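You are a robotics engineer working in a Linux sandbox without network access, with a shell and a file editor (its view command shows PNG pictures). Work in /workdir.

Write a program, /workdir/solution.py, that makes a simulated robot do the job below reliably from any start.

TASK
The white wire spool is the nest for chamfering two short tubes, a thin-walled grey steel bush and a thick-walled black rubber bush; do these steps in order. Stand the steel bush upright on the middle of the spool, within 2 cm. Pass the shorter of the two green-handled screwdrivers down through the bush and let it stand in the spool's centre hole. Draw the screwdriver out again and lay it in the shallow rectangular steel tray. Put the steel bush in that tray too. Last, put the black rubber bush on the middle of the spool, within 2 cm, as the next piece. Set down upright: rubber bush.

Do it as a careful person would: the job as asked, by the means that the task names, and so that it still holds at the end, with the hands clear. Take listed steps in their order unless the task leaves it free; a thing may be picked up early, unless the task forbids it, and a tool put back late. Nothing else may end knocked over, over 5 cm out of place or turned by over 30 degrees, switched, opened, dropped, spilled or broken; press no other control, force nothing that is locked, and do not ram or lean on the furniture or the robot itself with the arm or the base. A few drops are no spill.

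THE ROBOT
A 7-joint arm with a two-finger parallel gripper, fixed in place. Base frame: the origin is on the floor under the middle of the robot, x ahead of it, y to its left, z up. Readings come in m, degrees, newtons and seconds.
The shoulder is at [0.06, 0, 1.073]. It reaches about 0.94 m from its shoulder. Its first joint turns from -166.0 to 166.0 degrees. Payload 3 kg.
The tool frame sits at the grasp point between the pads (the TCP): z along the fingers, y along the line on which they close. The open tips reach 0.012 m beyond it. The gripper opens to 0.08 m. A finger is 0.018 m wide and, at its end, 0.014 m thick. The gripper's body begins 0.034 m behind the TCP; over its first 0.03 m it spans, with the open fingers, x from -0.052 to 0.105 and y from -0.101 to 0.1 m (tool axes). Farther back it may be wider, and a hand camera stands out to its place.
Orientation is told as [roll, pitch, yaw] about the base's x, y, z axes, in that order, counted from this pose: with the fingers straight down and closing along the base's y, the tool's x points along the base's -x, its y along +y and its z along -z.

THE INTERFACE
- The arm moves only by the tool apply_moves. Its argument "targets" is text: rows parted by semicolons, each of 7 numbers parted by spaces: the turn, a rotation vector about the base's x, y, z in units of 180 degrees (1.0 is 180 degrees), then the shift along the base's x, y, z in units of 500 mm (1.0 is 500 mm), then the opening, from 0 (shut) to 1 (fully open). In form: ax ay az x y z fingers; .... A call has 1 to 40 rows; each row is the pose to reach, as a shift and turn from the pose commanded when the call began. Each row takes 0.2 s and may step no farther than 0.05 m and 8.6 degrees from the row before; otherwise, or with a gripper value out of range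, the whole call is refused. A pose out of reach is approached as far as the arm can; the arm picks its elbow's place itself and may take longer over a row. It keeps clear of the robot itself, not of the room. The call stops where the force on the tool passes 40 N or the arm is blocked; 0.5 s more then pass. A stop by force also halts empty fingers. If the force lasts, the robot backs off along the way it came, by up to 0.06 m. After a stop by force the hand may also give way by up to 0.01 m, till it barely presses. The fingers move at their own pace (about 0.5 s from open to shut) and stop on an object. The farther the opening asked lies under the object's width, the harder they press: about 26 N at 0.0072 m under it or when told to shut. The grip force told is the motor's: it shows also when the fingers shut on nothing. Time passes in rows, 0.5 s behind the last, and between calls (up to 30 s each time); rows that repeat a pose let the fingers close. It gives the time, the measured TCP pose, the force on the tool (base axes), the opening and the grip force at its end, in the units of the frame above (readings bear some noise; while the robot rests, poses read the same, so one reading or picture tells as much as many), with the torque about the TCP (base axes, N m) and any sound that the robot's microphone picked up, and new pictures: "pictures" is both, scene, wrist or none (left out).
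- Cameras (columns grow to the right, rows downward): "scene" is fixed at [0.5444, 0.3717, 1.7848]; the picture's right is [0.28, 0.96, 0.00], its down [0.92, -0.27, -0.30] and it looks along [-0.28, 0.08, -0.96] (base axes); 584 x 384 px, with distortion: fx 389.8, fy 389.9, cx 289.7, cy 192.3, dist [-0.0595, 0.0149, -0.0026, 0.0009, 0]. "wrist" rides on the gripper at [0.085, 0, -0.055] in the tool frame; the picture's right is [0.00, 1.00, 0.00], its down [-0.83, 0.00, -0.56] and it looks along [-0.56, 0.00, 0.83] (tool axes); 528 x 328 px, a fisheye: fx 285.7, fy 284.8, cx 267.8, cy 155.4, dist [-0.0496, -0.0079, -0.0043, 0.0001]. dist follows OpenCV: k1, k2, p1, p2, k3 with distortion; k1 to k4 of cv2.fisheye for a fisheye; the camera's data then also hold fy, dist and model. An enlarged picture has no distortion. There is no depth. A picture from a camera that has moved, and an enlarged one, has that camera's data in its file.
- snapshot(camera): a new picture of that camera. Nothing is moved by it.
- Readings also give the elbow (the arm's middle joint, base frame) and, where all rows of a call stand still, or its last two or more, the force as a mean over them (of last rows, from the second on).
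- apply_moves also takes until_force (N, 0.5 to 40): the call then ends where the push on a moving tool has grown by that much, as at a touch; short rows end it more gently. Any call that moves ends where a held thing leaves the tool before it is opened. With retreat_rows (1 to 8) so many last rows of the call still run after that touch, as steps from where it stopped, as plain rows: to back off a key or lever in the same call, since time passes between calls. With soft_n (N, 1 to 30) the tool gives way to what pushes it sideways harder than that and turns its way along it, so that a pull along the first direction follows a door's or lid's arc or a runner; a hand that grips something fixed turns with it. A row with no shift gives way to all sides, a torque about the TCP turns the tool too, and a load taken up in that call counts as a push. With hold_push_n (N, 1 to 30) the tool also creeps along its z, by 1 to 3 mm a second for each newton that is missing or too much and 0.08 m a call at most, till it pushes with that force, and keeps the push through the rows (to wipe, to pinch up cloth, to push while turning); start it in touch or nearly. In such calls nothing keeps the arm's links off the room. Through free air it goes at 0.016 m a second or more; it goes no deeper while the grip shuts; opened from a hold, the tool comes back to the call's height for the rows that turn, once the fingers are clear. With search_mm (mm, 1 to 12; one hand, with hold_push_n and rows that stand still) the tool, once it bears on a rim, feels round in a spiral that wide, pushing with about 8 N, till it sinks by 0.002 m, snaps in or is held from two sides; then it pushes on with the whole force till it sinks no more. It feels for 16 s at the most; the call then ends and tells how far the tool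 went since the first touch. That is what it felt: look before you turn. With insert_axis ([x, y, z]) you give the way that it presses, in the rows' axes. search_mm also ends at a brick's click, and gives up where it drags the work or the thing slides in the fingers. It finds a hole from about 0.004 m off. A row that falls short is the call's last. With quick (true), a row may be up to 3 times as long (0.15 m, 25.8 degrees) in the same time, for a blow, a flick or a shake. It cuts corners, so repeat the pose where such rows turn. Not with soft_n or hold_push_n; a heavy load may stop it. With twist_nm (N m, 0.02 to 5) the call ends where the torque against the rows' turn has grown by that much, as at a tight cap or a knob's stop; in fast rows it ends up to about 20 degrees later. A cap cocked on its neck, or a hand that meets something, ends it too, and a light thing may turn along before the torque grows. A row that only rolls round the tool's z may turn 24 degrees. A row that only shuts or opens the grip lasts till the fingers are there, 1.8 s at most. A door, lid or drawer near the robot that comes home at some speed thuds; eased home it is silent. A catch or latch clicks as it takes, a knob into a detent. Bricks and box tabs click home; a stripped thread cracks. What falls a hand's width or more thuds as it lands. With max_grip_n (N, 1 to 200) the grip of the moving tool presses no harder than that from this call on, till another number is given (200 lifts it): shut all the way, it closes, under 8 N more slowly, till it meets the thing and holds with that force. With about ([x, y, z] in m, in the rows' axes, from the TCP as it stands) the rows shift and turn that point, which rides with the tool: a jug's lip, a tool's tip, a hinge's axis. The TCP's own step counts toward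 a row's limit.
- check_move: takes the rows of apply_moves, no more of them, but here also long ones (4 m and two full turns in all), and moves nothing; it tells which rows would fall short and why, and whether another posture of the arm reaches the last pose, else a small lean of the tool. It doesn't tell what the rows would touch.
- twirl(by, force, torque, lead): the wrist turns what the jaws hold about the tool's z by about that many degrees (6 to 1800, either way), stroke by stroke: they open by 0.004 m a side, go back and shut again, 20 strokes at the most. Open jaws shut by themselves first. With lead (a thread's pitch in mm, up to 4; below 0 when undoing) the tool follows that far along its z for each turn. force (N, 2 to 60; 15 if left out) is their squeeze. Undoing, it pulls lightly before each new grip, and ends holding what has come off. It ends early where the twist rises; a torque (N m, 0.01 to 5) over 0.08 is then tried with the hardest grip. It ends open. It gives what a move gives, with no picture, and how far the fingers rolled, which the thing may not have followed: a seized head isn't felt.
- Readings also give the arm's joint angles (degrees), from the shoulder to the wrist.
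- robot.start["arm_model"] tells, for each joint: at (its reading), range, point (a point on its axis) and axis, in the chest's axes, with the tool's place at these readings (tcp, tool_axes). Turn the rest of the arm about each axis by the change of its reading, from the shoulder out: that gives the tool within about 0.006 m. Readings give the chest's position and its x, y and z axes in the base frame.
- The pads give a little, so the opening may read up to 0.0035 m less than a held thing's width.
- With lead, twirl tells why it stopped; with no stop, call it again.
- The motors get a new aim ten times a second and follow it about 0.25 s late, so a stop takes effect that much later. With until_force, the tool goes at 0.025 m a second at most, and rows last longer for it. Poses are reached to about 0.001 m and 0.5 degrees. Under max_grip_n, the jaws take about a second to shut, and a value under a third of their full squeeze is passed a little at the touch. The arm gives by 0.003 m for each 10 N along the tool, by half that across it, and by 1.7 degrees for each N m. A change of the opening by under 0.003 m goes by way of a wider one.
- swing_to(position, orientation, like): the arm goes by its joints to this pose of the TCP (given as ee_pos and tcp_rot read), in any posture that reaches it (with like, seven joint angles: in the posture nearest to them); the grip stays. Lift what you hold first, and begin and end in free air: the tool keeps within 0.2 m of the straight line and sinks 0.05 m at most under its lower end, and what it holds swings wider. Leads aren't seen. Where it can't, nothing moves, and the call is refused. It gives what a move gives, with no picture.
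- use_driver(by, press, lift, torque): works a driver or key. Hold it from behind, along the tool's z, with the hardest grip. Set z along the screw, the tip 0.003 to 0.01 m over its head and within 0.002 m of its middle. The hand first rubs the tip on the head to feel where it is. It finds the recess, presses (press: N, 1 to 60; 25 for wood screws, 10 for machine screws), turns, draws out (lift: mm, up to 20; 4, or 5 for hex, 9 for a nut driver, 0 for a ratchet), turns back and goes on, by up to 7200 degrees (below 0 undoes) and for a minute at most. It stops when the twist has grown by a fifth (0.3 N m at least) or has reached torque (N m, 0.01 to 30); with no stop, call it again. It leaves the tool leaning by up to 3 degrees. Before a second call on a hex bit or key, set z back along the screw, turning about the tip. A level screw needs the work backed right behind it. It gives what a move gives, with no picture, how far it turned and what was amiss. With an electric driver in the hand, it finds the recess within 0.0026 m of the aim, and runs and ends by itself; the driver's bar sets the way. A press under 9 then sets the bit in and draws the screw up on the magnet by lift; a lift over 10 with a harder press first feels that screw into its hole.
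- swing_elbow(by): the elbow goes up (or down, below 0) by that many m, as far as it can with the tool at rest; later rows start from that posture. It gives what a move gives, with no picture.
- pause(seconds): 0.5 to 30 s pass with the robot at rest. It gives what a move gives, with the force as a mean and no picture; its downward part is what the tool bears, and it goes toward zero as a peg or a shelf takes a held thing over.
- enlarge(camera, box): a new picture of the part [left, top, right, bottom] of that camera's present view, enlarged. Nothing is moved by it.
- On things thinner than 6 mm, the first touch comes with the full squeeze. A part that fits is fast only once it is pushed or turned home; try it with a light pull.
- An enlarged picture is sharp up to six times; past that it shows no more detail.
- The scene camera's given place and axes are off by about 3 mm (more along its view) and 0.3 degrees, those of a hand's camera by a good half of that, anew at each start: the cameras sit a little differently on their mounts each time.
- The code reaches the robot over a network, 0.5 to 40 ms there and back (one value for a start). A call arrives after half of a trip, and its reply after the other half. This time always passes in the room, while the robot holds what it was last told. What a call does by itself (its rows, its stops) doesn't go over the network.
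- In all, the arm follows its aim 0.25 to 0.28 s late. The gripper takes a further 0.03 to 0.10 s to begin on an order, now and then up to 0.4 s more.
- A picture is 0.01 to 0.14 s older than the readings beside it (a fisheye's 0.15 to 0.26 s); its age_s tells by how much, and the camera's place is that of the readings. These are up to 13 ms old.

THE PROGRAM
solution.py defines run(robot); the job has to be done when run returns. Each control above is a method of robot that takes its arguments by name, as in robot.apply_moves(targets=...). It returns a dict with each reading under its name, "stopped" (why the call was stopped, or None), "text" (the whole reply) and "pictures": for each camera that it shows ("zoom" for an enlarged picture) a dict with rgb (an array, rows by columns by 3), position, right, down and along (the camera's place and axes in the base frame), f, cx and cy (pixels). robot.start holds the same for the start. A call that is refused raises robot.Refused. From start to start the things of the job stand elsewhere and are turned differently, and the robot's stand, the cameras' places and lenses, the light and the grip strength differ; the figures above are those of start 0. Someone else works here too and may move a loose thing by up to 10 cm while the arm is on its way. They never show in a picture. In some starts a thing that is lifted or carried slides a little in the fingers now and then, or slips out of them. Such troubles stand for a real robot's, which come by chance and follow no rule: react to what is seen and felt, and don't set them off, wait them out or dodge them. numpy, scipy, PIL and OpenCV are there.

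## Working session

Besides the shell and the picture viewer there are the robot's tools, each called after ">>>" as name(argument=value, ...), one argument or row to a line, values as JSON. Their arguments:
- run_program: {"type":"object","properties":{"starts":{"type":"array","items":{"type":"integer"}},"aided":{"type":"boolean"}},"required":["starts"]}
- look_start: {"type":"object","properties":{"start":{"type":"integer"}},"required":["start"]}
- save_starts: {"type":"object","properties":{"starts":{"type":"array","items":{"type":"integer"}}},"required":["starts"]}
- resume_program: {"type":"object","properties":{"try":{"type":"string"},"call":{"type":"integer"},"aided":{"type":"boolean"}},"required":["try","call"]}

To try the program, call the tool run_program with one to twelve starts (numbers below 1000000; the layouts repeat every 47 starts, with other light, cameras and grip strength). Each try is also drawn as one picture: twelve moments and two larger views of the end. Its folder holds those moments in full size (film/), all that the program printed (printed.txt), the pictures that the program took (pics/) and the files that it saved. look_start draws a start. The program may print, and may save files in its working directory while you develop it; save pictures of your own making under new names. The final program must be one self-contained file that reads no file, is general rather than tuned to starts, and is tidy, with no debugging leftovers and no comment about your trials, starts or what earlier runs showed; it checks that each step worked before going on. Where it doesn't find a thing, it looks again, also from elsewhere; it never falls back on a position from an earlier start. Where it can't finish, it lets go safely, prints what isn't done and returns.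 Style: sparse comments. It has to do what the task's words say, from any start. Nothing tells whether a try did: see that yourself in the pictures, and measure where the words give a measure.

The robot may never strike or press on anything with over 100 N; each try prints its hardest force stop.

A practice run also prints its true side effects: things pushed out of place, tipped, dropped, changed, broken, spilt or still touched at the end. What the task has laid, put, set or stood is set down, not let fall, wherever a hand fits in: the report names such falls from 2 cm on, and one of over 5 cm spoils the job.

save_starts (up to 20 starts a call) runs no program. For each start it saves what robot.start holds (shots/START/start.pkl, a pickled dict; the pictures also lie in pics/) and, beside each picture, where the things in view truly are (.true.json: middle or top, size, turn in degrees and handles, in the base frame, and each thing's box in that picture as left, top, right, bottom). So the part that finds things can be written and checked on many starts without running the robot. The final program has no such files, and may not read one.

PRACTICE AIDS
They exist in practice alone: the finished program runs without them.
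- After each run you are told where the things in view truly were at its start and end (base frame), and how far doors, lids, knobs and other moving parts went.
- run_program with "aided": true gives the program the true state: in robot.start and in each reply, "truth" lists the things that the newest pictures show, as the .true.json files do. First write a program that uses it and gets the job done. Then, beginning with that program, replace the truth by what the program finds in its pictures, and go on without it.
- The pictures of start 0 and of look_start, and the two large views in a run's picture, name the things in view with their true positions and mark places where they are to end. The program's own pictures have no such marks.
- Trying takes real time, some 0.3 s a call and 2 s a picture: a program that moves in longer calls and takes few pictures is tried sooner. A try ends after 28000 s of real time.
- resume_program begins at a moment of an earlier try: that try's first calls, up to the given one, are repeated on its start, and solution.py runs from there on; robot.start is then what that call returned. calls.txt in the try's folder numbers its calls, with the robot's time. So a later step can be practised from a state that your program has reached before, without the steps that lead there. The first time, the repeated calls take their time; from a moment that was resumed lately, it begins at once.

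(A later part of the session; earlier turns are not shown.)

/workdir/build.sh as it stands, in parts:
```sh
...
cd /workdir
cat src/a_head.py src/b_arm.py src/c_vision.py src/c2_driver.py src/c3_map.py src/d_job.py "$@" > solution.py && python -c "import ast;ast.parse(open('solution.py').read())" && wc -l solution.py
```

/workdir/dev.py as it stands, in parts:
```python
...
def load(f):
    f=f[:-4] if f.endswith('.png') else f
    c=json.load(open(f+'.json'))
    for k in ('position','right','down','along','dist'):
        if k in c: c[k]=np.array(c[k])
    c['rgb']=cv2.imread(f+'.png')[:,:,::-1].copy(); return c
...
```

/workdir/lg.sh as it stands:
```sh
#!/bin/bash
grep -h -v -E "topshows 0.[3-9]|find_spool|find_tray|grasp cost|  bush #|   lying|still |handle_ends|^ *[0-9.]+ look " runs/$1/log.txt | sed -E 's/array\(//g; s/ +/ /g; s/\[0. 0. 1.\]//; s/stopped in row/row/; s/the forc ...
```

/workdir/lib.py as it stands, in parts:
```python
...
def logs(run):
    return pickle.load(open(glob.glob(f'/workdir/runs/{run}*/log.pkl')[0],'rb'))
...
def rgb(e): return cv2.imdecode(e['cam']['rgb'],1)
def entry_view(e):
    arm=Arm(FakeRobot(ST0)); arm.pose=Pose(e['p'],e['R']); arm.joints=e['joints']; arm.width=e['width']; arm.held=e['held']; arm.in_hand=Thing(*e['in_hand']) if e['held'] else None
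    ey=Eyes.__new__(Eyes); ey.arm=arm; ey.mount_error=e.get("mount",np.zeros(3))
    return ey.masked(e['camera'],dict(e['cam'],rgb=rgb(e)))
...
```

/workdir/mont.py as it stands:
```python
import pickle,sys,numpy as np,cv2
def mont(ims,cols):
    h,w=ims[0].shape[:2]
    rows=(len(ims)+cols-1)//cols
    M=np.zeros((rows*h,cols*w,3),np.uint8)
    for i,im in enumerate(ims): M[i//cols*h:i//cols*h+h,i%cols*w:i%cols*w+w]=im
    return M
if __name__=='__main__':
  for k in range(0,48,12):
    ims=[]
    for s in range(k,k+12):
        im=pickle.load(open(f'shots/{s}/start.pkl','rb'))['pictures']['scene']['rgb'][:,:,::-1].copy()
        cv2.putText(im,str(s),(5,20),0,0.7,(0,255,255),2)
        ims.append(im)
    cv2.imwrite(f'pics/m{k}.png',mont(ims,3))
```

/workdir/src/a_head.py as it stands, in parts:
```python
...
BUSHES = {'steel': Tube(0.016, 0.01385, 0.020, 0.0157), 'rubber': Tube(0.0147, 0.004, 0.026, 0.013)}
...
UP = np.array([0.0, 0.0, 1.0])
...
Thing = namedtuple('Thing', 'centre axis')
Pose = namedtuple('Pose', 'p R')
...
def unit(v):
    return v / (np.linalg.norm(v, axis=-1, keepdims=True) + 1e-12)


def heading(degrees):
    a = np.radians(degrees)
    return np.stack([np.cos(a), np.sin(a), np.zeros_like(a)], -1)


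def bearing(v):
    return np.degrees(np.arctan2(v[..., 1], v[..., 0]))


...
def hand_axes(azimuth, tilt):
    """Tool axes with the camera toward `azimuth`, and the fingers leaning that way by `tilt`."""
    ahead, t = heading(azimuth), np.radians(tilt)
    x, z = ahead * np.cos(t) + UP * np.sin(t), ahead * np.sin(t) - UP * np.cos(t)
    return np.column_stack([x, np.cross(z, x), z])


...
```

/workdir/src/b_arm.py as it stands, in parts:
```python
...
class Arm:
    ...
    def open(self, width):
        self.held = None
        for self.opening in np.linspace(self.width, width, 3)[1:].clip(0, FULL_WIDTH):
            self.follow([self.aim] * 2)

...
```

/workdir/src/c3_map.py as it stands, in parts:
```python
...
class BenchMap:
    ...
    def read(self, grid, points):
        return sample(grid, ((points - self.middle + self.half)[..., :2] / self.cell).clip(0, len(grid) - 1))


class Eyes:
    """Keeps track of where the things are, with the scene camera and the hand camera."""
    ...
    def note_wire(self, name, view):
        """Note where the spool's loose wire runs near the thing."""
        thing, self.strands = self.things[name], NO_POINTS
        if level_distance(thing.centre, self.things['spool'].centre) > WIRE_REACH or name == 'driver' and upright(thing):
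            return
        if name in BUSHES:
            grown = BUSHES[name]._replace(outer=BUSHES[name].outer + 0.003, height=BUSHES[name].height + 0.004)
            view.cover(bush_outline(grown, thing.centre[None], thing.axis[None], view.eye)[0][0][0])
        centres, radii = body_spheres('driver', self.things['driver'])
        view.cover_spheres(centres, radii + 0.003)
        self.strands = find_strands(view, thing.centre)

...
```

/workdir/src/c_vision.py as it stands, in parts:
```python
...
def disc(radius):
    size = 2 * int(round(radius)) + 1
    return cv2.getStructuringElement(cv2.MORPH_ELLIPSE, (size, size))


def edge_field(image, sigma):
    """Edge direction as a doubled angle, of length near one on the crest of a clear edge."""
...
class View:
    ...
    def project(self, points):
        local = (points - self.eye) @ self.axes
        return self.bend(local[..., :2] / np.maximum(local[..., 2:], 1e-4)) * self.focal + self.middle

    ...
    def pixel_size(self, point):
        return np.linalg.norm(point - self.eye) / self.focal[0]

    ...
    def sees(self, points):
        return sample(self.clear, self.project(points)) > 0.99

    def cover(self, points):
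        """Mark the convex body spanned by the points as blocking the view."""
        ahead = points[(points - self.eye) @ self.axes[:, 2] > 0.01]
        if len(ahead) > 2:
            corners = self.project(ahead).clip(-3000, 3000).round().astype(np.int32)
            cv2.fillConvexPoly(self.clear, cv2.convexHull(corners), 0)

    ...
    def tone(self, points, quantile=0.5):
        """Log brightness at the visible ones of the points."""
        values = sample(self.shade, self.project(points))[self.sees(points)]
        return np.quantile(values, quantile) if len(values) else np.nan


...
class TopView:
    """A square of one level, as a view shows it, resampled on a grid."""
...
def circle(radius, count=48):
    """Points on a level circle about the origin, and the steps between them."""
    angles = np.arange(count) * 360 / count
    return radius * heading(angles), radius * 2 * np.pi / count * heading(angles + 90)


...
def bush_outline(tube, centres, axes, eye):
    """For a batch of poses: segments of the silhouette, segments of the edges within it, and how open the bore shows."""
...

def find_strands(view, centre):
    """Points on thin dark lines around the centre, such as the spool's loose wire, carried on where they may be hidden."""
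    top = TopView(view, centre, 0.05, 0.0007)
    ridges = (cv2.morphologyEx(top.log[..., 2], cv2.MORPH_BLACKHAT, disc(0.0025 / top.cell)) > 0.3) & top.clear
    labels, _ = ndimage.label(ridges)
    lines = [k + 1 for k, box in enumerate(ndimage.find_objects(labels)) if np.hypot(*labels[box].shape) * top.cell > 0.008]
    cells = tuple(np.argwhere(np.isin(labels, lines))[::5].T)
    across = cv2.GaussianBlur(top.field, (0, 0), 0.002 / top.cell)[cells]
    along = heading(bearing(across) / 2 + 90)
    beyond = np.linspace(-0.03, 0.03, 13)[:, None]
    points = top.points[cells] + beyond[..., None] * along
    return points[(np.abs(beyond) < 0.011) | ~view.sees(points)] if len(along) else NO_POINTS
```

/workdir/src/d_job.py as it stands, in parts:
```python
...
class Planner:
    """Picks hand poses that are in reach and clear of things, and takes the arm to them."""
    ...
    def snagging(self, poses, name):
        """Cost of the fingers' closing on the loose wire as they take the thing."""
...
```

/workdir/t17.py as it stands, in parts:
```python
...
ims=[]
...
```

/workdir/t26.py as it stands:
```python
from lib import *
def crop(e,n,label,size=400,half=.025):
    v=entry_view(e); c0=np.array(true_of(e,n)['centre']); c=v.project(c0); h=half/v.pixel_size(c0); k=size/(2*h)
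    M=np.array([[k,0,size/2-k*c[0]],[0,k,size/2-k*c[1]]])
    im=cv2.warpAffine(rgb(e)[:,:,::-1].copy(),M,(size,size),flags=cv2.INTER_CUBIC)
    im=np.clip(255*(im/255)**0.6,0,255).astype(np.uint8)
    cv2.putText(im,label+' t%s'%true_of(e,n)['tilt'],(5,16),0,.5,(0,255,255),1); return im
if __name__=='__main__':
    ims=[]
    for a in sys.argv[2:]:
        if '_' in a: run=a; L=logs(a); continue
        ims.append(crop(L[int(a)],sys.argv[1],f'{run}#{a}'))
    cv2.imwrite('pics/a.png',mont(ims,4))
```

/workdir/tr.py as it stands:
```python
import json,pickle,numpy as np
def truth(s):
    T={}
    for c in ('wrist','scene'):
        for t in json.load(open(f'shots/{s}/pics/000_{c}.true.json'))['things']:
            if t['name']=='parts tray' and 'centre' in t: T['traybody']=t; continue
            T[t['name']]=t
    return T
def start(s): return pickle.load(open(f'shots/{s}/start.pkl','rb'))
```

```bash
cd /workdir && cat > t32.py <<'E'
from lib import *
D=pickle.load(open('t30.pkl','rb')); R=pickle.load(open('t31.pkl','rb'))
def face(view,thing):
    tube=BUSHES['rubber']
    sight=unit(view.eye-thing.centre); toward=thing.axis*np.sign(thing.axis@sight)
    ring=Rotation.align_vectors([toward],[UP])[0].apply(circle(1.0,36)[0]); mid=thing.centre+toward*tube.height/2
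    wall=mid+np.vstack([r*ring for r in (.007,.009,.011)]); bore=mid+np.vstack([r*ring for r in (.001,.002,.003)])
    return toward@sight, view.tone(wall,.9)-view.tone(wall,.1), view.tone(wall)-view.tone(bore,.25)
rows=[]
for (run,i,n,c,tilt,e),r in zip(D,R):
    v=entry_view(e)
    s=max(r[:4],key=lambda x:x[2]); b=max(r[4:],key=lambda x:x[2])
    f=face(v,Thing(*b[3]))
    rows.append((n,45<tilt<135,e['camera'],run,i,s[2],b[2],*f,s[1],b[1]))
pickle.dump(rows,open('t32.pkl','wb'))
for key in sorted({r[:3] for r in rows}):
    l=[r for r in rows if r[:3]==key]; A=np.array([r[5:10] for r in l]); A=np.c_[A,A[:,1]-A[:,0]]
    print(key,len(l))
    for j,nm in enumerate(['steel','rubber','facing','uneven','bore','diff']): print('   %-7s'%nm,np.nanquantile(A[:,j],[0,.02,.1,.5,.9,.98,1]).round(2))
E
python t32.py
```

```text
('rubber', False, 'scene') 41
   steel   [0.3  0.3  0.31 0.35 0.4  0.42 0.42]
   rubber  [0.45 0.51 0.56 0.73 0.79 0.81 0.82]
   facing  [0.89 0.89 0.92 0.96 0.99 1.   1.  ]
   uneven  [0.01 0.01 0.01 0.02 0.03 0.03 0.03]
   bore    [0.54 0.55 0.78 1.07 1.37 1.54 1.55]
   diff    [0.14 0.15 0.18 0.39 0.44 0.48 0.49]
('rubber', False, 'wrist') 119
   steel   [0.22 0.25 0.3  0.33 0.38 0.42 0.44]
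   rubber  [0.46 0.51 0.59 0.72 0.82 0.84 0.86]
   facing  [0.59 0.68 0.78 0.87 0.89 0.96 0.96]
   uneven  [0.01 0.02 0.03 0.08 0.23 0.33 0.38]
   bore    [0.66 0.7  0.87 1.13 1.3  1.46 1.51]
   diff    [0.13 0.18 0.26 0.39 0.48 0.52 0.55]
('rubber', True, 'wrist') 8
   steel   [0.2  0.2  0.22 0.24 0.3  0.36 0.38]
   rubber  [0.52 0.53 0.55 0.65 0.7  0.7  0.71]
   facing  [0.2  0.2  0.21 0.33 0.83 0.83 0.83]
   uneven  [0.18 0.18 0.18 0.22 0.33 0.34 0.35]
   bore    [0.31 0.31 0.32 0.41 0.56 0.56 0.56]
   diff    [0.2  0.21 0.24 0.41 0.49 0.5  0.5 ]
('steel', False, 'scene') 38
   steel   [0.47 0.48 0.53 0.58 0.67 0.72 0.74]
   rubber  [0.35 0.35 0.38 0.46 0.52 0.55 0.56]
   facing  [0.85 0.89 0.93 0.99 1.   1.   1.  ]
   uneven  [0.18 0.19 0.47 0.78 1.51 1.56 1.63]
   bore    [-0.99 -0.51 -0.33 -0.15 -0.02 -0.   -0.  ]
   diff    [-0.24 -0.24 -0.23 -0.12 -0.06 -0.01  0.03]
('steel', False, 'wrist') 201
   steel   [0.39 0.42 0.47 0.58 0.69 0.74 0.8 ]
   rubber  [0.25 0.32 0.35 0.41 0.48 0.53 0.59]
   facing  [0.   0.46 0.7  0.88 0.97 1.   1.  ]
   uneven  [0.23 0.35 0.46 0.77 1.38 1.84 2.18]
   bore    [-1.03 -0.74 -0.32  0.13  0.45  0.56  0.6 ]
   diff    [-0.47 -0.38 -0.28 -0.17 -0.05 -0.    0.08]
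('steel', True, 'wrist') 62
   steel   [0.15 0.2  0.23 0.57 0.6  0.64 0.64]
   rubber  [0.19 0.19 0.23 0.27 0.36 0.38 0.41]
   facing  [0.   0.06 0.43 0.49 0.88 0.96 0.99]
   uneven  [0.06 0.18 0.44 0.58 1.4  1.6  1.66]
   bore    [-0.87 -0.59 -0.17  0.04  0.21  0.43  0.67]
   diff    [-0.43 -0.35 -0.33 -0.27 -0.03  0.06  0.08]
```

```bash
cd /workdir && python - <<'E'
import pickle
rows=pickle.load(open('t32.pkl','rb'))
l=[r for r in rows if r[0]=='steel' and (r[5]<.42 or r[6]-r[5]>0.0)]
for r in l: print(r[:5],['%.2f'%x for x in r[5:10]],r[10:])
print(' '.join(f'{r[3]} {r[4]}' for r in l[:16]))
open('args.txt','w').write(' '.join(f'{r[3]} {r[4]}' for r in l[:16]))
E
python t26.py steel $(cat args.txt)
```

```text
('steel', True, 'wrist', '010_start31', 60) ['0.15', '0.19', '0.95', '0.57', '0.67'] (True, False)
('steel', True, 'wrist', '010_start31', 77) ['0.38', '0.28', '0.96', '1.47', '-0.87'] (True, False)
('steel', False, 'wrist', '010_start6', 93) ['0.42', '0.44', '0.89', '0.74', '-0.20'] (False, False)
('steel', False, 'wrist', '011_start15', 8) ['0.46', '0.49', '0.87', '1.14', '0.12'] (False, False)
('steel', False, 'wrist', '011_start30', 36) ['0.42', '0.49', '0.81', '0.61', '0.37'] (False, False)
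('steel', False, 'wrist', '011_start31', 8) ['0.41', '0.41', '0.88', '0.31', '0.15'] (False, False)
('steel', False, 'scene', '012_start11', 1) ['0.50', '0.52', '1.00', '0.20', '-0.06'] (False, False)
('steel', False, 'wrist', '012_start33', 27) ['0.43', '0.45', '0.89', '0.62', '-0.06'] (False, False)
('steel', False, 'wrist', '012_start38', 25) ['0.40', '0.36', '0.88', '0.52', '0.34'] (False, False)
('steel', True, 'wrist', '016_start8', 237) ['0.23', '0.28', '0.88', '1.13', '0.18'] (False, False)
('steel', True, 'wrist', '016_start8', 338) ['0.41', '0.26', '0.47', '0.38', '0.16'] (True, True)
('steel', True, 'wrist', '016_start8', 241) ['0.20', '0.26', '0.88', '1.18', '0.21'] (False, False)
('steel', True, 'wrist', '016_start8', 218) ['0.23', '0.25', '0.44', '0.29', '0.13'] (False, True)
('steel', True, 'wrist', '016_start8', 350) ['0.19', '0.27', '0.88', '1.01', '0.21'] (False, False)
('steel', True, 'wrist', '016_start8', 277) ['0.24', '0.20', '0.99', '1.30', '-0.08'] (True, False)
('steel', True, 'wrist', '016_start8', 245) ['0.23', '0.20', '0.00', '0.06', '-0.01'] (False, True)
('steel', True, 'wrist', '016_start8', 349) ['0.20', '0.27', '0.88', '1.13', '0.18'] (False, False)
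('steel', True, 'wrist', '016_start8', 269) ['0.23', '0.19', '0.89', '1.03', '0.13'] (True, False)
('steel', True, 'wrist', '016_start8', 302) ['0.41', '0.27', '0.25', '0.44', '0.19'] (True, True)
('steel', False, 'wrist', '016_start9', 43) ['0.39', '0.33', '0.89', '1.71', '-1.03'] (False, False)
('steel', False, 'wrist', '016_start9', 33) ['0.40', '0.37', '0.88', '1.88', '0.13'] (False, False)
010_start31 60 010_start31 77 010_start6 93 011_start15 8 011_start30 36 011_start31 8 012_start11 1 012_start33 27 012_start38 25 016_start8 237 016_start8 338 016_start8 241 016_start8 218 016_start8 350 016_start8 277 016_start8 245
```

View /workdir/pics/a.png

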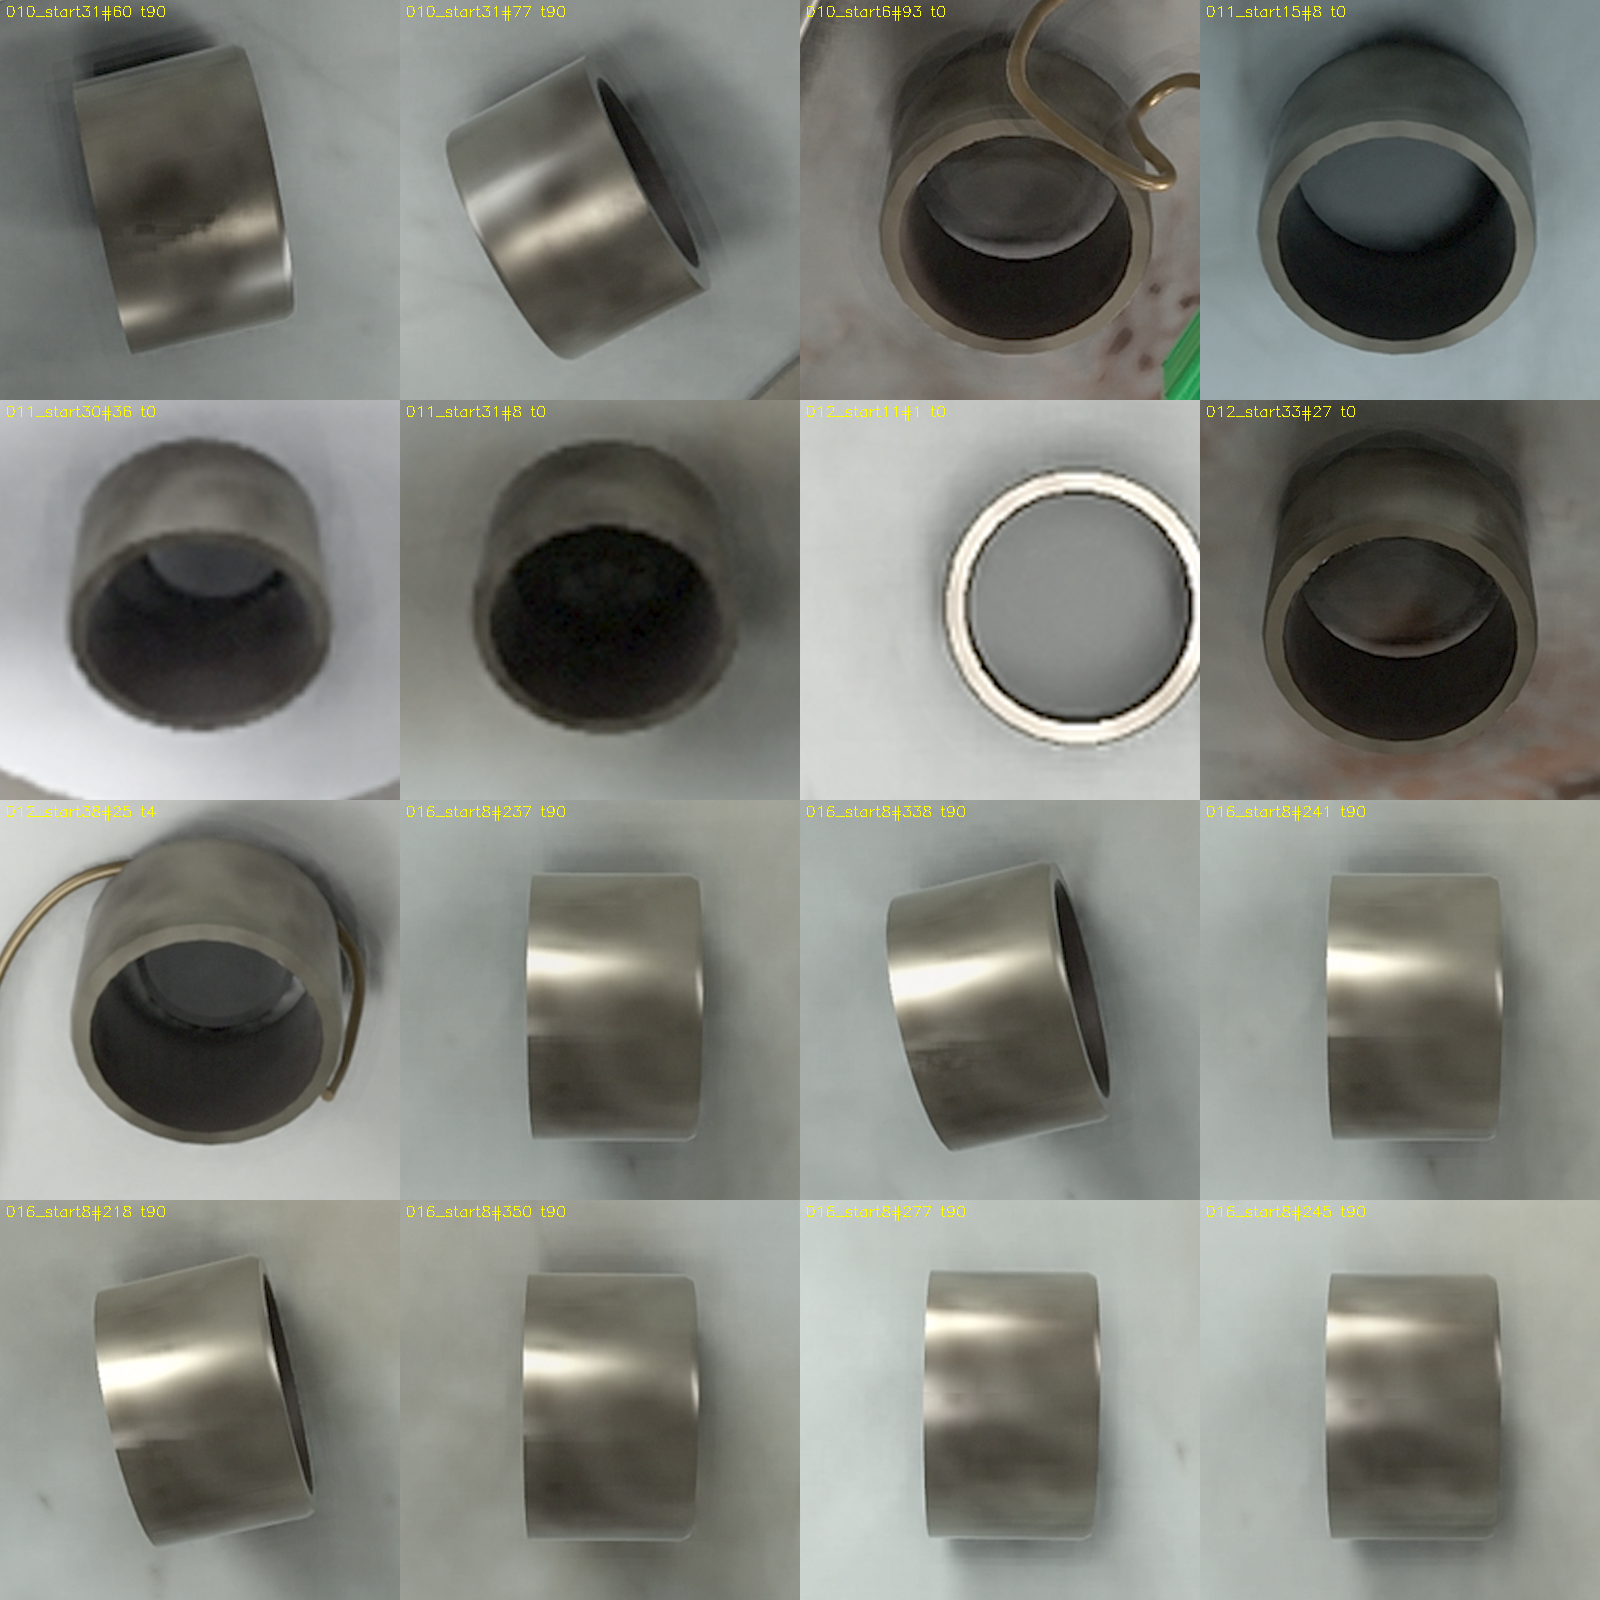

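```bash
cd /workdir && ./lg.sh 016_start38 | head -50; echo; ./lg.sh 016_start43 | sed -n '/pick driver/,/pick driver in_tray/p'; echo;  ./lg.sh 016_start3 | tail -22
```

```text
 0.0 find spool #-1 True [0.416 0.315 0.815] [2.5 1.5] tilt 0 [0.76, 0.815]
 0.0 find tray #-1 True [0.5 0.501 0.785] [0.75 0.67 0. ] [ 3.9 -0.1] tilt 0 [0.76, 0.785]
 0.0 find driver #-1 True [0.308 0.561 0.77 ] [-0.81 -0.59 0. ] [1.5 0.7 0. ] tilt 0 [0.76, 0.78]
 0.0 survey ['spool', 'tray', 'steel', 'rubber', 'driver'] missing [] [('spool', [2.5, 1.5])), ('tray', [ 3.9, -0.1])), ('steel', [2.2, 2.8, 0. ])), ('rubber', [2. , 3.4,
 0.0 search [] (15s)
 7.5 survey [] missing [] []
 13.0 find spool #3 True [0.414 0.312 0.815] [ 0.5 -1. ] tilt 0 [0.76, 0.815]
 18.0 find spool #4 True [0.414 0.312 0.815] [ 0.7 -0.8] tilt 0 [0.76, 0.815]
 25.6 find spool #5 True [0.414 0.313 0.815] [1.2 0.2] tilt 0 [0.76, 0.815]
 25.6 mount [0.414 0.313] [-0.487 -0.245 1.751] [[0.414, 0.312]), [0.414, 0.312]), [0.414, 0.313])]
 25.6 pick steel on_spool (64s)
 29.1 find steel #7 True [0.269 0.429 0.77 ]  [ 1.2 -0.2 0. ] tilt 0 [0.76, 0.78]
 29.1 wire #7 161
 32.8 wire #8 207
 37.6 find steel #9 True [0.27 0.429 0.77 ]  [ 1.6 -0. 0. ] tilt 0 [0.76, 0.78]
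 42.1 lower False -0.2 mm above end
 43.6 grip 0.0325 [0.369 0. 4.8 ] [ 0. 0. -1.]
 45.3 put on_spool spool (120s)
 48.3 inhand steel #10 w 0.0325 [0.369 0. 4.8 ] ang -90.0 toolerr ([ 0.721, 0.049, -0.699]), 'tilt', 0, [0.864, 0.885])
 48.3 find spool #10 True [0.415 0.312 0.815] [ 2.1 -0.8] tilt 0 [0.76, 0.815]
 53.7 STOP row 10: force [0.4148, 0.3128, 0.8297] [-0.4, 0.6, 0.2] 0.0325
 53.7 lower True 11.9 mm above end
 53.7 let_go (160s)
 60.2 find spool #11 True [0.414 0.313 0.815] [ 1.3 -0.5] tilt 0 [0.76, 0.815]
 60.2 find steel #12 True [0.414 0.314 0.825]  [0.4 0.2 0. ] tilt 0 [0.815, 0.835]
 60.2 pick driver in_hole (196s)
 69.2 find driver #13 True [0.306 0.56 0.77 ] [-0.8 -0.6 0. ] [ 0.3 -1.1 0. ] tilt 0 [0.76, 0.78]
 71.5 find driver #14 True [0.306 0.559 0.77 ] [-0.8 -0.6 0. ] [ 0.4 -1.6 0. ] tilt 0 [0.76, 0.78]
 75.7 lower False 0.4 mm above end
 77.2 grip 0.0191 [-4.951 0. 6.176] [ 0.818 -0. 0.575]
 78.9 stand_driver (231s)
 89.6 collar 45.7
 89.6 inhand driver #15 w 0.0191 [-4.951 0. 6.176] ang 35.1 toolerr ([-0.359, -0.163, -0.533]), 'tilt', 90, [0.86, 0.983])
 101.2 STOP row 19: force [0.422, 0.3154, 0.8589] [-0.2, -0.3, 0.5] 0.0191
 101.2 lower True 11.4 mm above end
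 101.2 collar 22.6
 101.2 let_go (303s)
 106.3 standing 0.81 [0.417 0.314 0.86 ] [-0.034 -0.014 -0.999]
 106.3 find driver #17 True [0.417 0.314 0.86 ] [-0.03 -0.01 -1. ] [ 1.6 -0.3 -0.5] tilt 90 [0.761, 0.883]
 112.2 find tray #18 True [0.5 0.506 0.785] [0.75 0.67 0. ] [4. 5.3] tilt 0 [0.76, 0.785]
 112.2 pick driver in_tray (325s)
 123.1 find spool #19 True [0.414 0.312 0.815] [ 1.5 -0.8] tilt 0 [0.76, 0.815]
 123.1 standing 0.81 [0.415 0.314 0.86 ] [ 0.004 -0.008 -1. ]
 123.1 find driver #19 True [0.415 0.314 0.86 ] [ 0. -0.01 -1. ] [ 1.5 -0.7 -0.5] tilt 90 [0.761, 0.883]
 134.5 standing 0.85 [0.417 0.314 0.86 ] [-0.028 -0.015 -0.999]
 134.5 find driver #20 True [0.417 0.314 0.86 ] [-0.03 -0.02 -1. ] [ 1.9 -0.2 -0.5] tilt 90 [0.761, 0.883]
 138.8 lower False 0.1 mm above end
 140.3 grip 0.0192 [-2.958 -0. 6.815] [0.89 0. 0.457]
 144.4 collar 45.1
 144.4 inhand driver #21 w 0.0192 [-2.958 -0. 6.815] ang 27.2 toolerr ([ 1.782, 0.301, -2.162]), 'tilt', 91, [0.86, 0.983])

 52.7 pick driver in_hole (138s)
 62.6 find driver #11 True [0.194 0.616 0.77 ] [-0.96 -0.29 0. ] [ 1.3 -0.6 0. ] tilt 0 [0.76, 0.78]
 65.0 find driver #12 True [0.194 0.616 0.77 ] [-0.96 -0.3 0. ] [ 0.8 -0.4 0. ] tilt 0 [0.76, 0.78]
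 69.3 lower False -0.1 mm above end
 70.8 grip 0.0189 [-4.395 0. 5.836] [ 0.821 -0. 0.571]
 72.5 stand_driver (178s)
 83.2 collar 44.2
 83.2 inhand driver #13 w 0.0189 [-4.395 0. 5.836] ang 34.8 toolerr ([ 3.151, 0.628, -5.368]), 'tilt', 97, [0.858, 0.982])
 87.6 STOP row 6: force [0.3621, 0.5247, 0.9352] [-0.5, -0.5, 1.0] 0.0189
 87.6 lower True 87.5 mm above end
 89.3 recover the screwdriver did not go through the bush into the hole (215s)
 94.2 find spool #14 True [0.356 0.527 0.815] [-1.5 -0.3] tilt 1 [0.759, 0.817]
 94.2 find steel #15 True [0.355 0.525 0.825]  [-1.7 -1.8 -1. ] tilt 1 [0.815, 0.836]
 94.2 stand_driver (230s)
 98.7 collar 44.2
 98.7 inhand driver #16 w 0.0189 [-4.395 0. 5.836] ang 34.8 toolerr ([ 3.128, -0.263, -4.712]), 'tilt', 97, [0.859, 0.983])
 108.4 STOP row 10: force [0.3623, 0.5232, 0.8786] [0.4, -0.1, -0.5] 0.0189
 108.4 lower True 30.1 mm above end
 115.0 STOP row 4: force [0.3646, 0.5215, 0.8797] [-0.3, 1.0, -0.8] 0.0189
 115.0 lower True 31.2 mm above end
 120.8 STOP row 13: force [0.3645, 0.524, 0.8611] [-0.2, 0.8, 0.9] 0.0189
 120.8 lower True 12.6 mm above end
 120.8 collar 22.9
 120.8 let_go (288s)
 125.9 standing 0.85 [0.359 0.524 0.86 ] [-0.042 0.035 -0.999]
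 125.9 find driver #18 True [0.359 0.524 0.86 ] [-0.04 0.03 -1. ] [ 0.3 -0.7 0.4] tilt 92 [0.759, 0.883]
 135.5 find tray #19 True [0.446 0.711 0.785] [-0.87 0.5 0. ] [-1.6 -1.3] tilt 0 [0.76, 0.785]
 135.5 pick driver in_tray (312s)

 207.2 let_go (456s)
 213.6 find steel #28 True [0.809 0.118 0.774]  [-0.5 -0.7 0. ] tilt 0 [0.764, 0.784]
 213.6 pick rubber on_spool (471s)
 217.5 find rubber #30 True [0.621 0.048 0.773]  [ 0.2 -0.1 0. ] tilt 0 [0.76, 0.786]
 217.5 wire #30 96
 221.1 wire #31 126
 224.5 find rubber #33 True [0.62 0.048 0.773]  [-0.6 0.1 0. ] tilt 0 [0.76, 0.786]
 232.1 lower False 0.1 mm above end
 233.7 grip 0.0296 [-0.628 -0. 5.592] [ 0.21 0. -0.978]
 235.4 put on_spool spool (504s)
 238.4 inhand rubber #34 w 0.0296 [-0.628 -0. 5.592] ang -77.9 toolerr ([0.682, 0.401, 0.252]), 'tilt', 1, [0.865, 0.891])
 238.4 find spool #34 True [0.45 0.02 0.815] [0.1 0. ] tilt 1 [0.759, 0.817]
 244.4 STOP row 8: force [0.4499, 0.0186, 0.8347] [0.5, 0.9, 1.6] 0.0296
 244.4 lower True 13.1 mm above end
 244.4 let_go (523s)
 250.5 find spool #35 True [0.45 0.02 0.815] [-0. -0.] tilt 1 [0.759, 0.817]
 250.5 find rubber #36 True [0.45 0.019 0.828]  [ 0. -0.1 -1. ] tilt 1 [0.815, 0.842]
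 254.3 find tray #37 True [0.77 0.076 0.785] [-0.13 0.99 0. ] [-3.9 -0.8] tilt 0 [0.76, 0.785]
 257.2 find driver #38 True [0.758 0.112 0.774] [ 0.51 -0.86 0. ] [-0.3 -0.6 0. ] tilt 90 [0.764, 0.784]
 259.0 find steel #40 True [0.808 0.118 0.774]  [-0.9 -0.7 0. ] tilt 0 [0.764, 0.784]
 259.0 leave (554s)
 263.8 end (560s)
```

View /workdir/runs/016_start38/film.png

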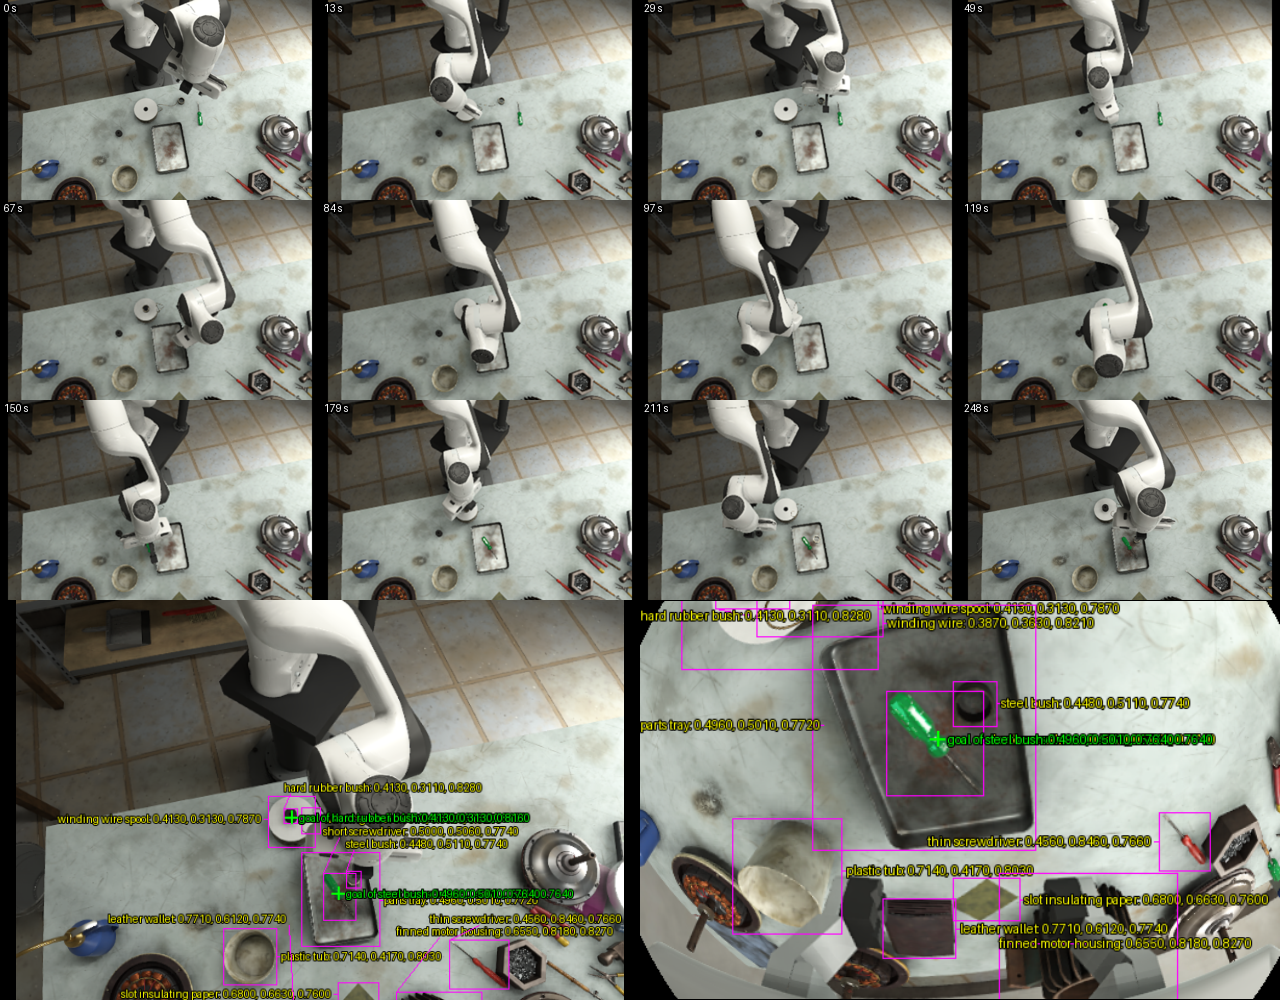

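```bash
cd /workdir && cat t17.py; python - <<'E'
from lib import *
L=logs('016_start38'); ims=[]
for i in (7,8,9,10,11,12):
    im=rgb(L[i])[:,:,::-1]; k=780/im.shape[1]; im=cv2.resize(im,None,fx=k,fy=k,interpolation=cv2.INTER_CUBIC); o=np.zeros((490,780,3),np.uint8); o[:min(490,len(im))]=im[:490]; cv2.putText(o,str(i),(5,16),0,.5,(0,255,255),1); ims.append(o)
    print(i,L[i]['p'],bearing(L[i]['R'][:,1]))
cv2.imwrite('pics/a.png',mont(ims,2))
E
```

```text
from lib import *
ims=[]
for a in sys.argv[1:]:
    if '_' in a: run=a; L=logs(run); continue
    i,n=a.split(':'); n={'s':'steel','r':'rubber','d':'driver'}[n]
    e=L[int(i)]; v=entry_view(e); th=Thing(*L[min(len(L)-1,int(i)+2)]['things'][n])
    if n=='driver': c,r=body_spheres(n,th); v.cover_spheres(c,r+0.003)
    else:
        t=BUSHES[n]; pts=bush_outline(t._replace(outer=t.outer+.003,height=t.height+.004),th.centre[None],th.axis[None],v.eye)[0][0][0]; v.cover(pts)
    P=find_strands(v,th.centre)
    c=v.project(th.centre); h=int(0.06/v.pixel_size(th.centre)); size=300; k=size/(2*h)
    M=np.array([[k,0,size/2-k*c[0]],[0,k,size/2-k*c[1]]])
    im=cv2.warpAffine(rgb(e)[:,:,::-1].copy(),M,(size,size),flags=cv2.INTER_CUBIC)
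    for q in v.project(P) if len(P) else []: cv2.circle(im,tuple(np.round((q-c)*k+size/2).astype(int).tolist()),0,(0,0,255),-1)
    cv2.putText(im,f'{run[4:]}#{i} {len(P)}',(5,16),0,.5,(0,255,255),1); ims.append(im)
cv2.imwrite('pics/a.png',mont(ims,5))
7 [0.275 0.434 0.881] -60.19982546698619
8 [0.258 0.389 0.855] -14.940514193063413
9 [0.268 0.429 0.825] -89.9
10 [0.413 0.313 0.879] -119.90017453301384
11 [0.419 0.309 0.938] -119.90017453301384
12 [0.419 0.309 0.938] -119.90017453301384
```

View /workdir/pics/a.png

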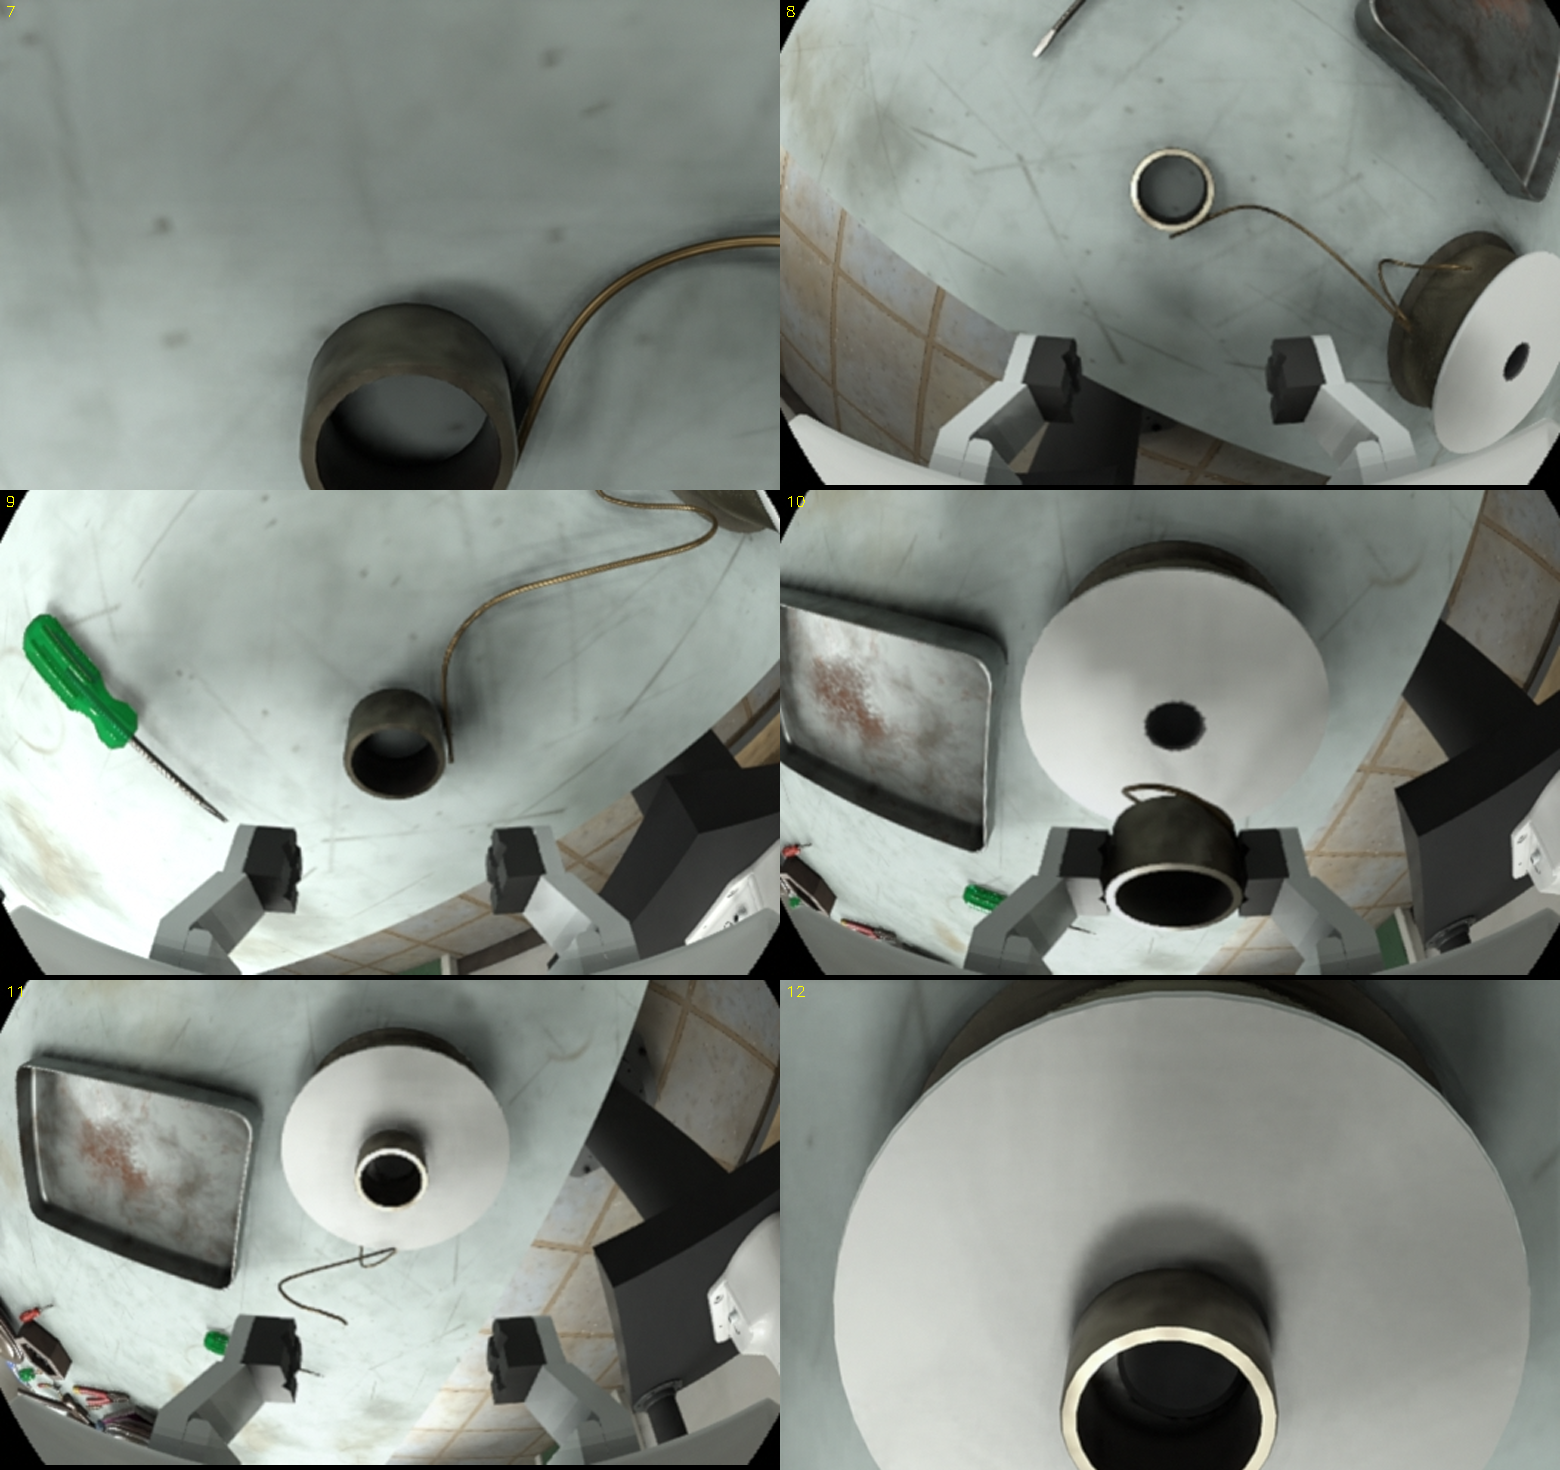

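```bash
cd /workdir && python - <<'E'
from lib import *
L=logs('016_start38'); e=L[8]; v=entry_view(e)
th=Thing(*L[9]['things']['steel']); t=BUSHES['steel']
v.cover(bush_outline(t._replace(outer=t.outer+.003,height=t.height+.004),th.centre[None],th.axis[None],v.eye)[0][0][0])
P=find_strands(v,th.centre); print(len(P))
class O: pass
pl=Planner.__new__(Planner); pl.eyes=O(); pl.eyes.strands=P
poses=[Pose(th.centre,hand_axes(a,0)) for a in range(0,180,15)]
print([ (int(bearing(p.R[:,1])),round(c,1)) for p,c in zip(poses,pl.snagging(poses,'steel'))])
c=v.project(th.centre); h=int(0.06/v.pixel_size(th.centre)); size=800; k=size/(2*h)
M=np.array([[k,0,size/2-k*c[0]],[0,k,size/2-k*c[1]]])
im=cv2.warpAffine(rgb(e)[:,:,::-1].copy(),M,(size,size),flags=cv2.INTER_CUBIC)
for q in v.project(P): cv2.circle(im,tuple(np.round((q-c)*k+size/2).astype(int).tolist()),2,(0,0,255),-1)
for a,col in((0,(255,0,0)),(90,(0,255,0))):
    q=v.project(th.centre+.05*heading(a)); cv2.line(im,(400,400),tuple(np.round((q-c)*k+size/2).astype(int).tolist()),col)
cv2.imwrite('pics/a.png',im)
E
grep -E "grasp cost|best_drag" runs/016_start38/log.txt | head
```

```text
207
[(-90, np.float64(4.3)), (-75, np.float64(7.0)), (-60, np.float64(7.0)), (-45, np.float64(7.0)), (-30, np.float64(7.0)), (-14, np.float64(7.0)), (0, np.float64(7.0)), (15, np.float64(7.0)), (29, np.float64(6.3)), (45, np.float64(7.0)), (60, np.float64(7.0)), (74, np.float64(6.7))]
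  25.6   grasp cost 0.85
  32.8   grasp cost 5.20
  60.2   grasp cost 1.68
  69.2   grasp cost 1.68
 112.2   grasp cost 0.99
 123.1   grasp cost 1.00
 164.8   grasp cost 1.81
 172.7   grasp cost 5.43
 207.0   grasp cost 0.51
 211.4   grasp cost 0.51
```

View /workdir/pics/a.png

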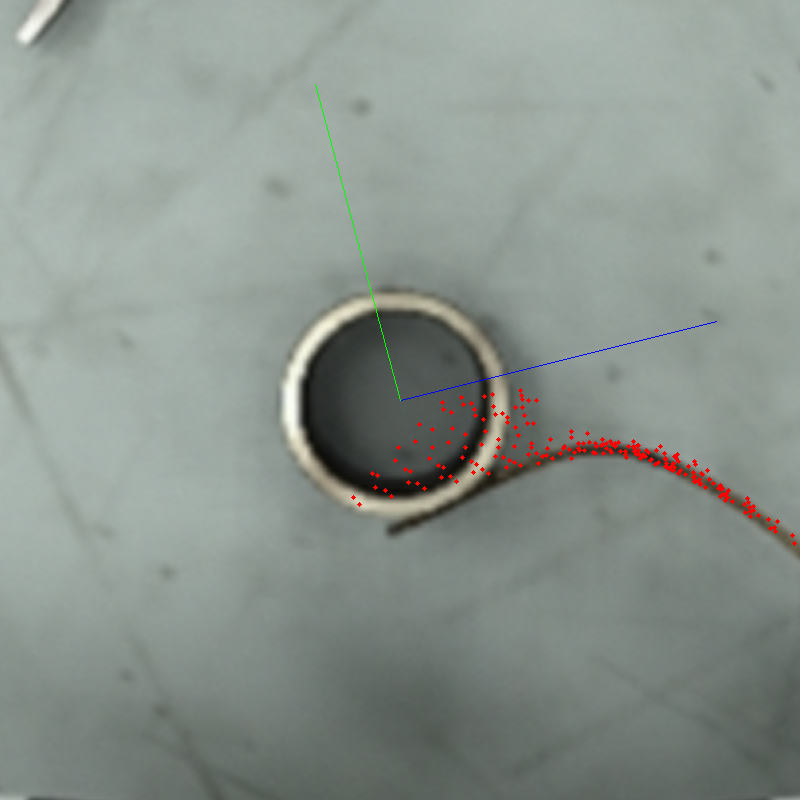

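```bash
cd /workdir && python - <<'E'
import re
s=open('src/c_vision.py').read()
a=s.index('def find_strands')
s=s[:a]+'''def find_strands(view, centre):
    """Points on thin dark lines around the centre, such as the spool's loose wire, carried on a little at their ends."""
    top = TopView(view, centre, 0.05, 0.0007)
    shown = view.sees(top.points)
    labels, count = ndimage.label((cv2.morphologyEx(top.log[..., 2], cv2.MORPH_BLACKHAT, disc(0.0025 / top.cell)) > 0.3) & shown)
    in_the_open = ndimage.distance_transform_edt(shown) * top.cell > 0.004
    lines = [k + 1 for k, box in enumerate(ndimage.find_objects(labels * in_the_open))
             if box and np.hypot(*labels[box].shape) * top.cell > 0.008]
    cells = tuple(np.argwhere(np.isin(labels, lines))[::5].T)
    across = cv2.GaussianBlur(edge_field(top.log, 1.0) * shown[..., None], (0, 0), 0.002 / top.cell)[cells]
    along = heading(bearing(across) / 2 + 90)
    return (top.points[cells] + np.linspace(-0.01, 0.01, 5)[:, None, None] * along).reshape(-1, 3)
'''
open('src/c_vision.py','w').write(s)
s=open('src/c3_map.py').read()
s=s.replace("outer=BUSHES[name].outer + 0.003, height=BUSHES[name].height + 0.004)","outer=BUSHES[name].outer + 0.0007)")
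open('src/c3_map.py','w').write(s)
E
cat > t33.py <<'E'
from lib import *
import re
ims=[]
class O: pass
for f in sorted(glob.glob('runs/01[26]*/log.txt')):
    run=f.split('/')[1]; items=[]; last=None
    for l in open(f):
        w=l.split()
        if len(w)>2 and w[1]=='pick': n=w[2]
        if len(w)>2 and w[1]=='wire':
            if last=='wire': items.append((int(w[2][1:]),n))
        if len(w)>1 and w[1] in('wire','find'): last=w[1]
    if not items: continue
    L=logs(run)
    for i,n in items:
        e=L[i]; v=entry_view(e); ey=Eyes.__new__(Eyes); ey.things={k:Thing(*x) for k,x in e['things'].items()}
        ey.note_wire(n,v); P=ey.strands; th=ey.things[n]
        pl=Planner.__new__(Planner); pl.eyes=ey
        poses=[Pose(th.centre,hand_axes(a,0)) for a in range(0,180,15)]; cost=pl.snagging(poses,n)
        c=v.project(th.centre); h=int(0.05/v.pixel_size(th.centre)); size=320; k=size/(2*h)
        M=np.array([[k,0,size/2-k*c[0]],[0,k,size/2-k*c[1]]])
        im=cv2.warpAffine(rgb(e)[:,:,::-1].copy(),M,(size,size),flags=cv2.INTER_CUBIC)
        px=lambda p:tuple(np.round((v.project(p)-c)*k+size/2).astype(int).tolist())
        for q in P: cv2.circle(im,px(q),0,(0,0,255),-1)
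        y=poses[np.argmin(cost)].R[:,1]
        if n!='driver' and cost.max()>0: cv2.line(im,px(th.centre+.03*y),px(th.centre-.03*y),(0,255,0))
        cv2.putText(im,f'{run}#{i} {cost.min():.1f}',(5,16),0,.5,(0,255,255),1); ims.append(im)
print(len(ims)); cv2.imwrite('pics/a.png',mont(ims,5))
E
python t33.py
```

```text
19
```

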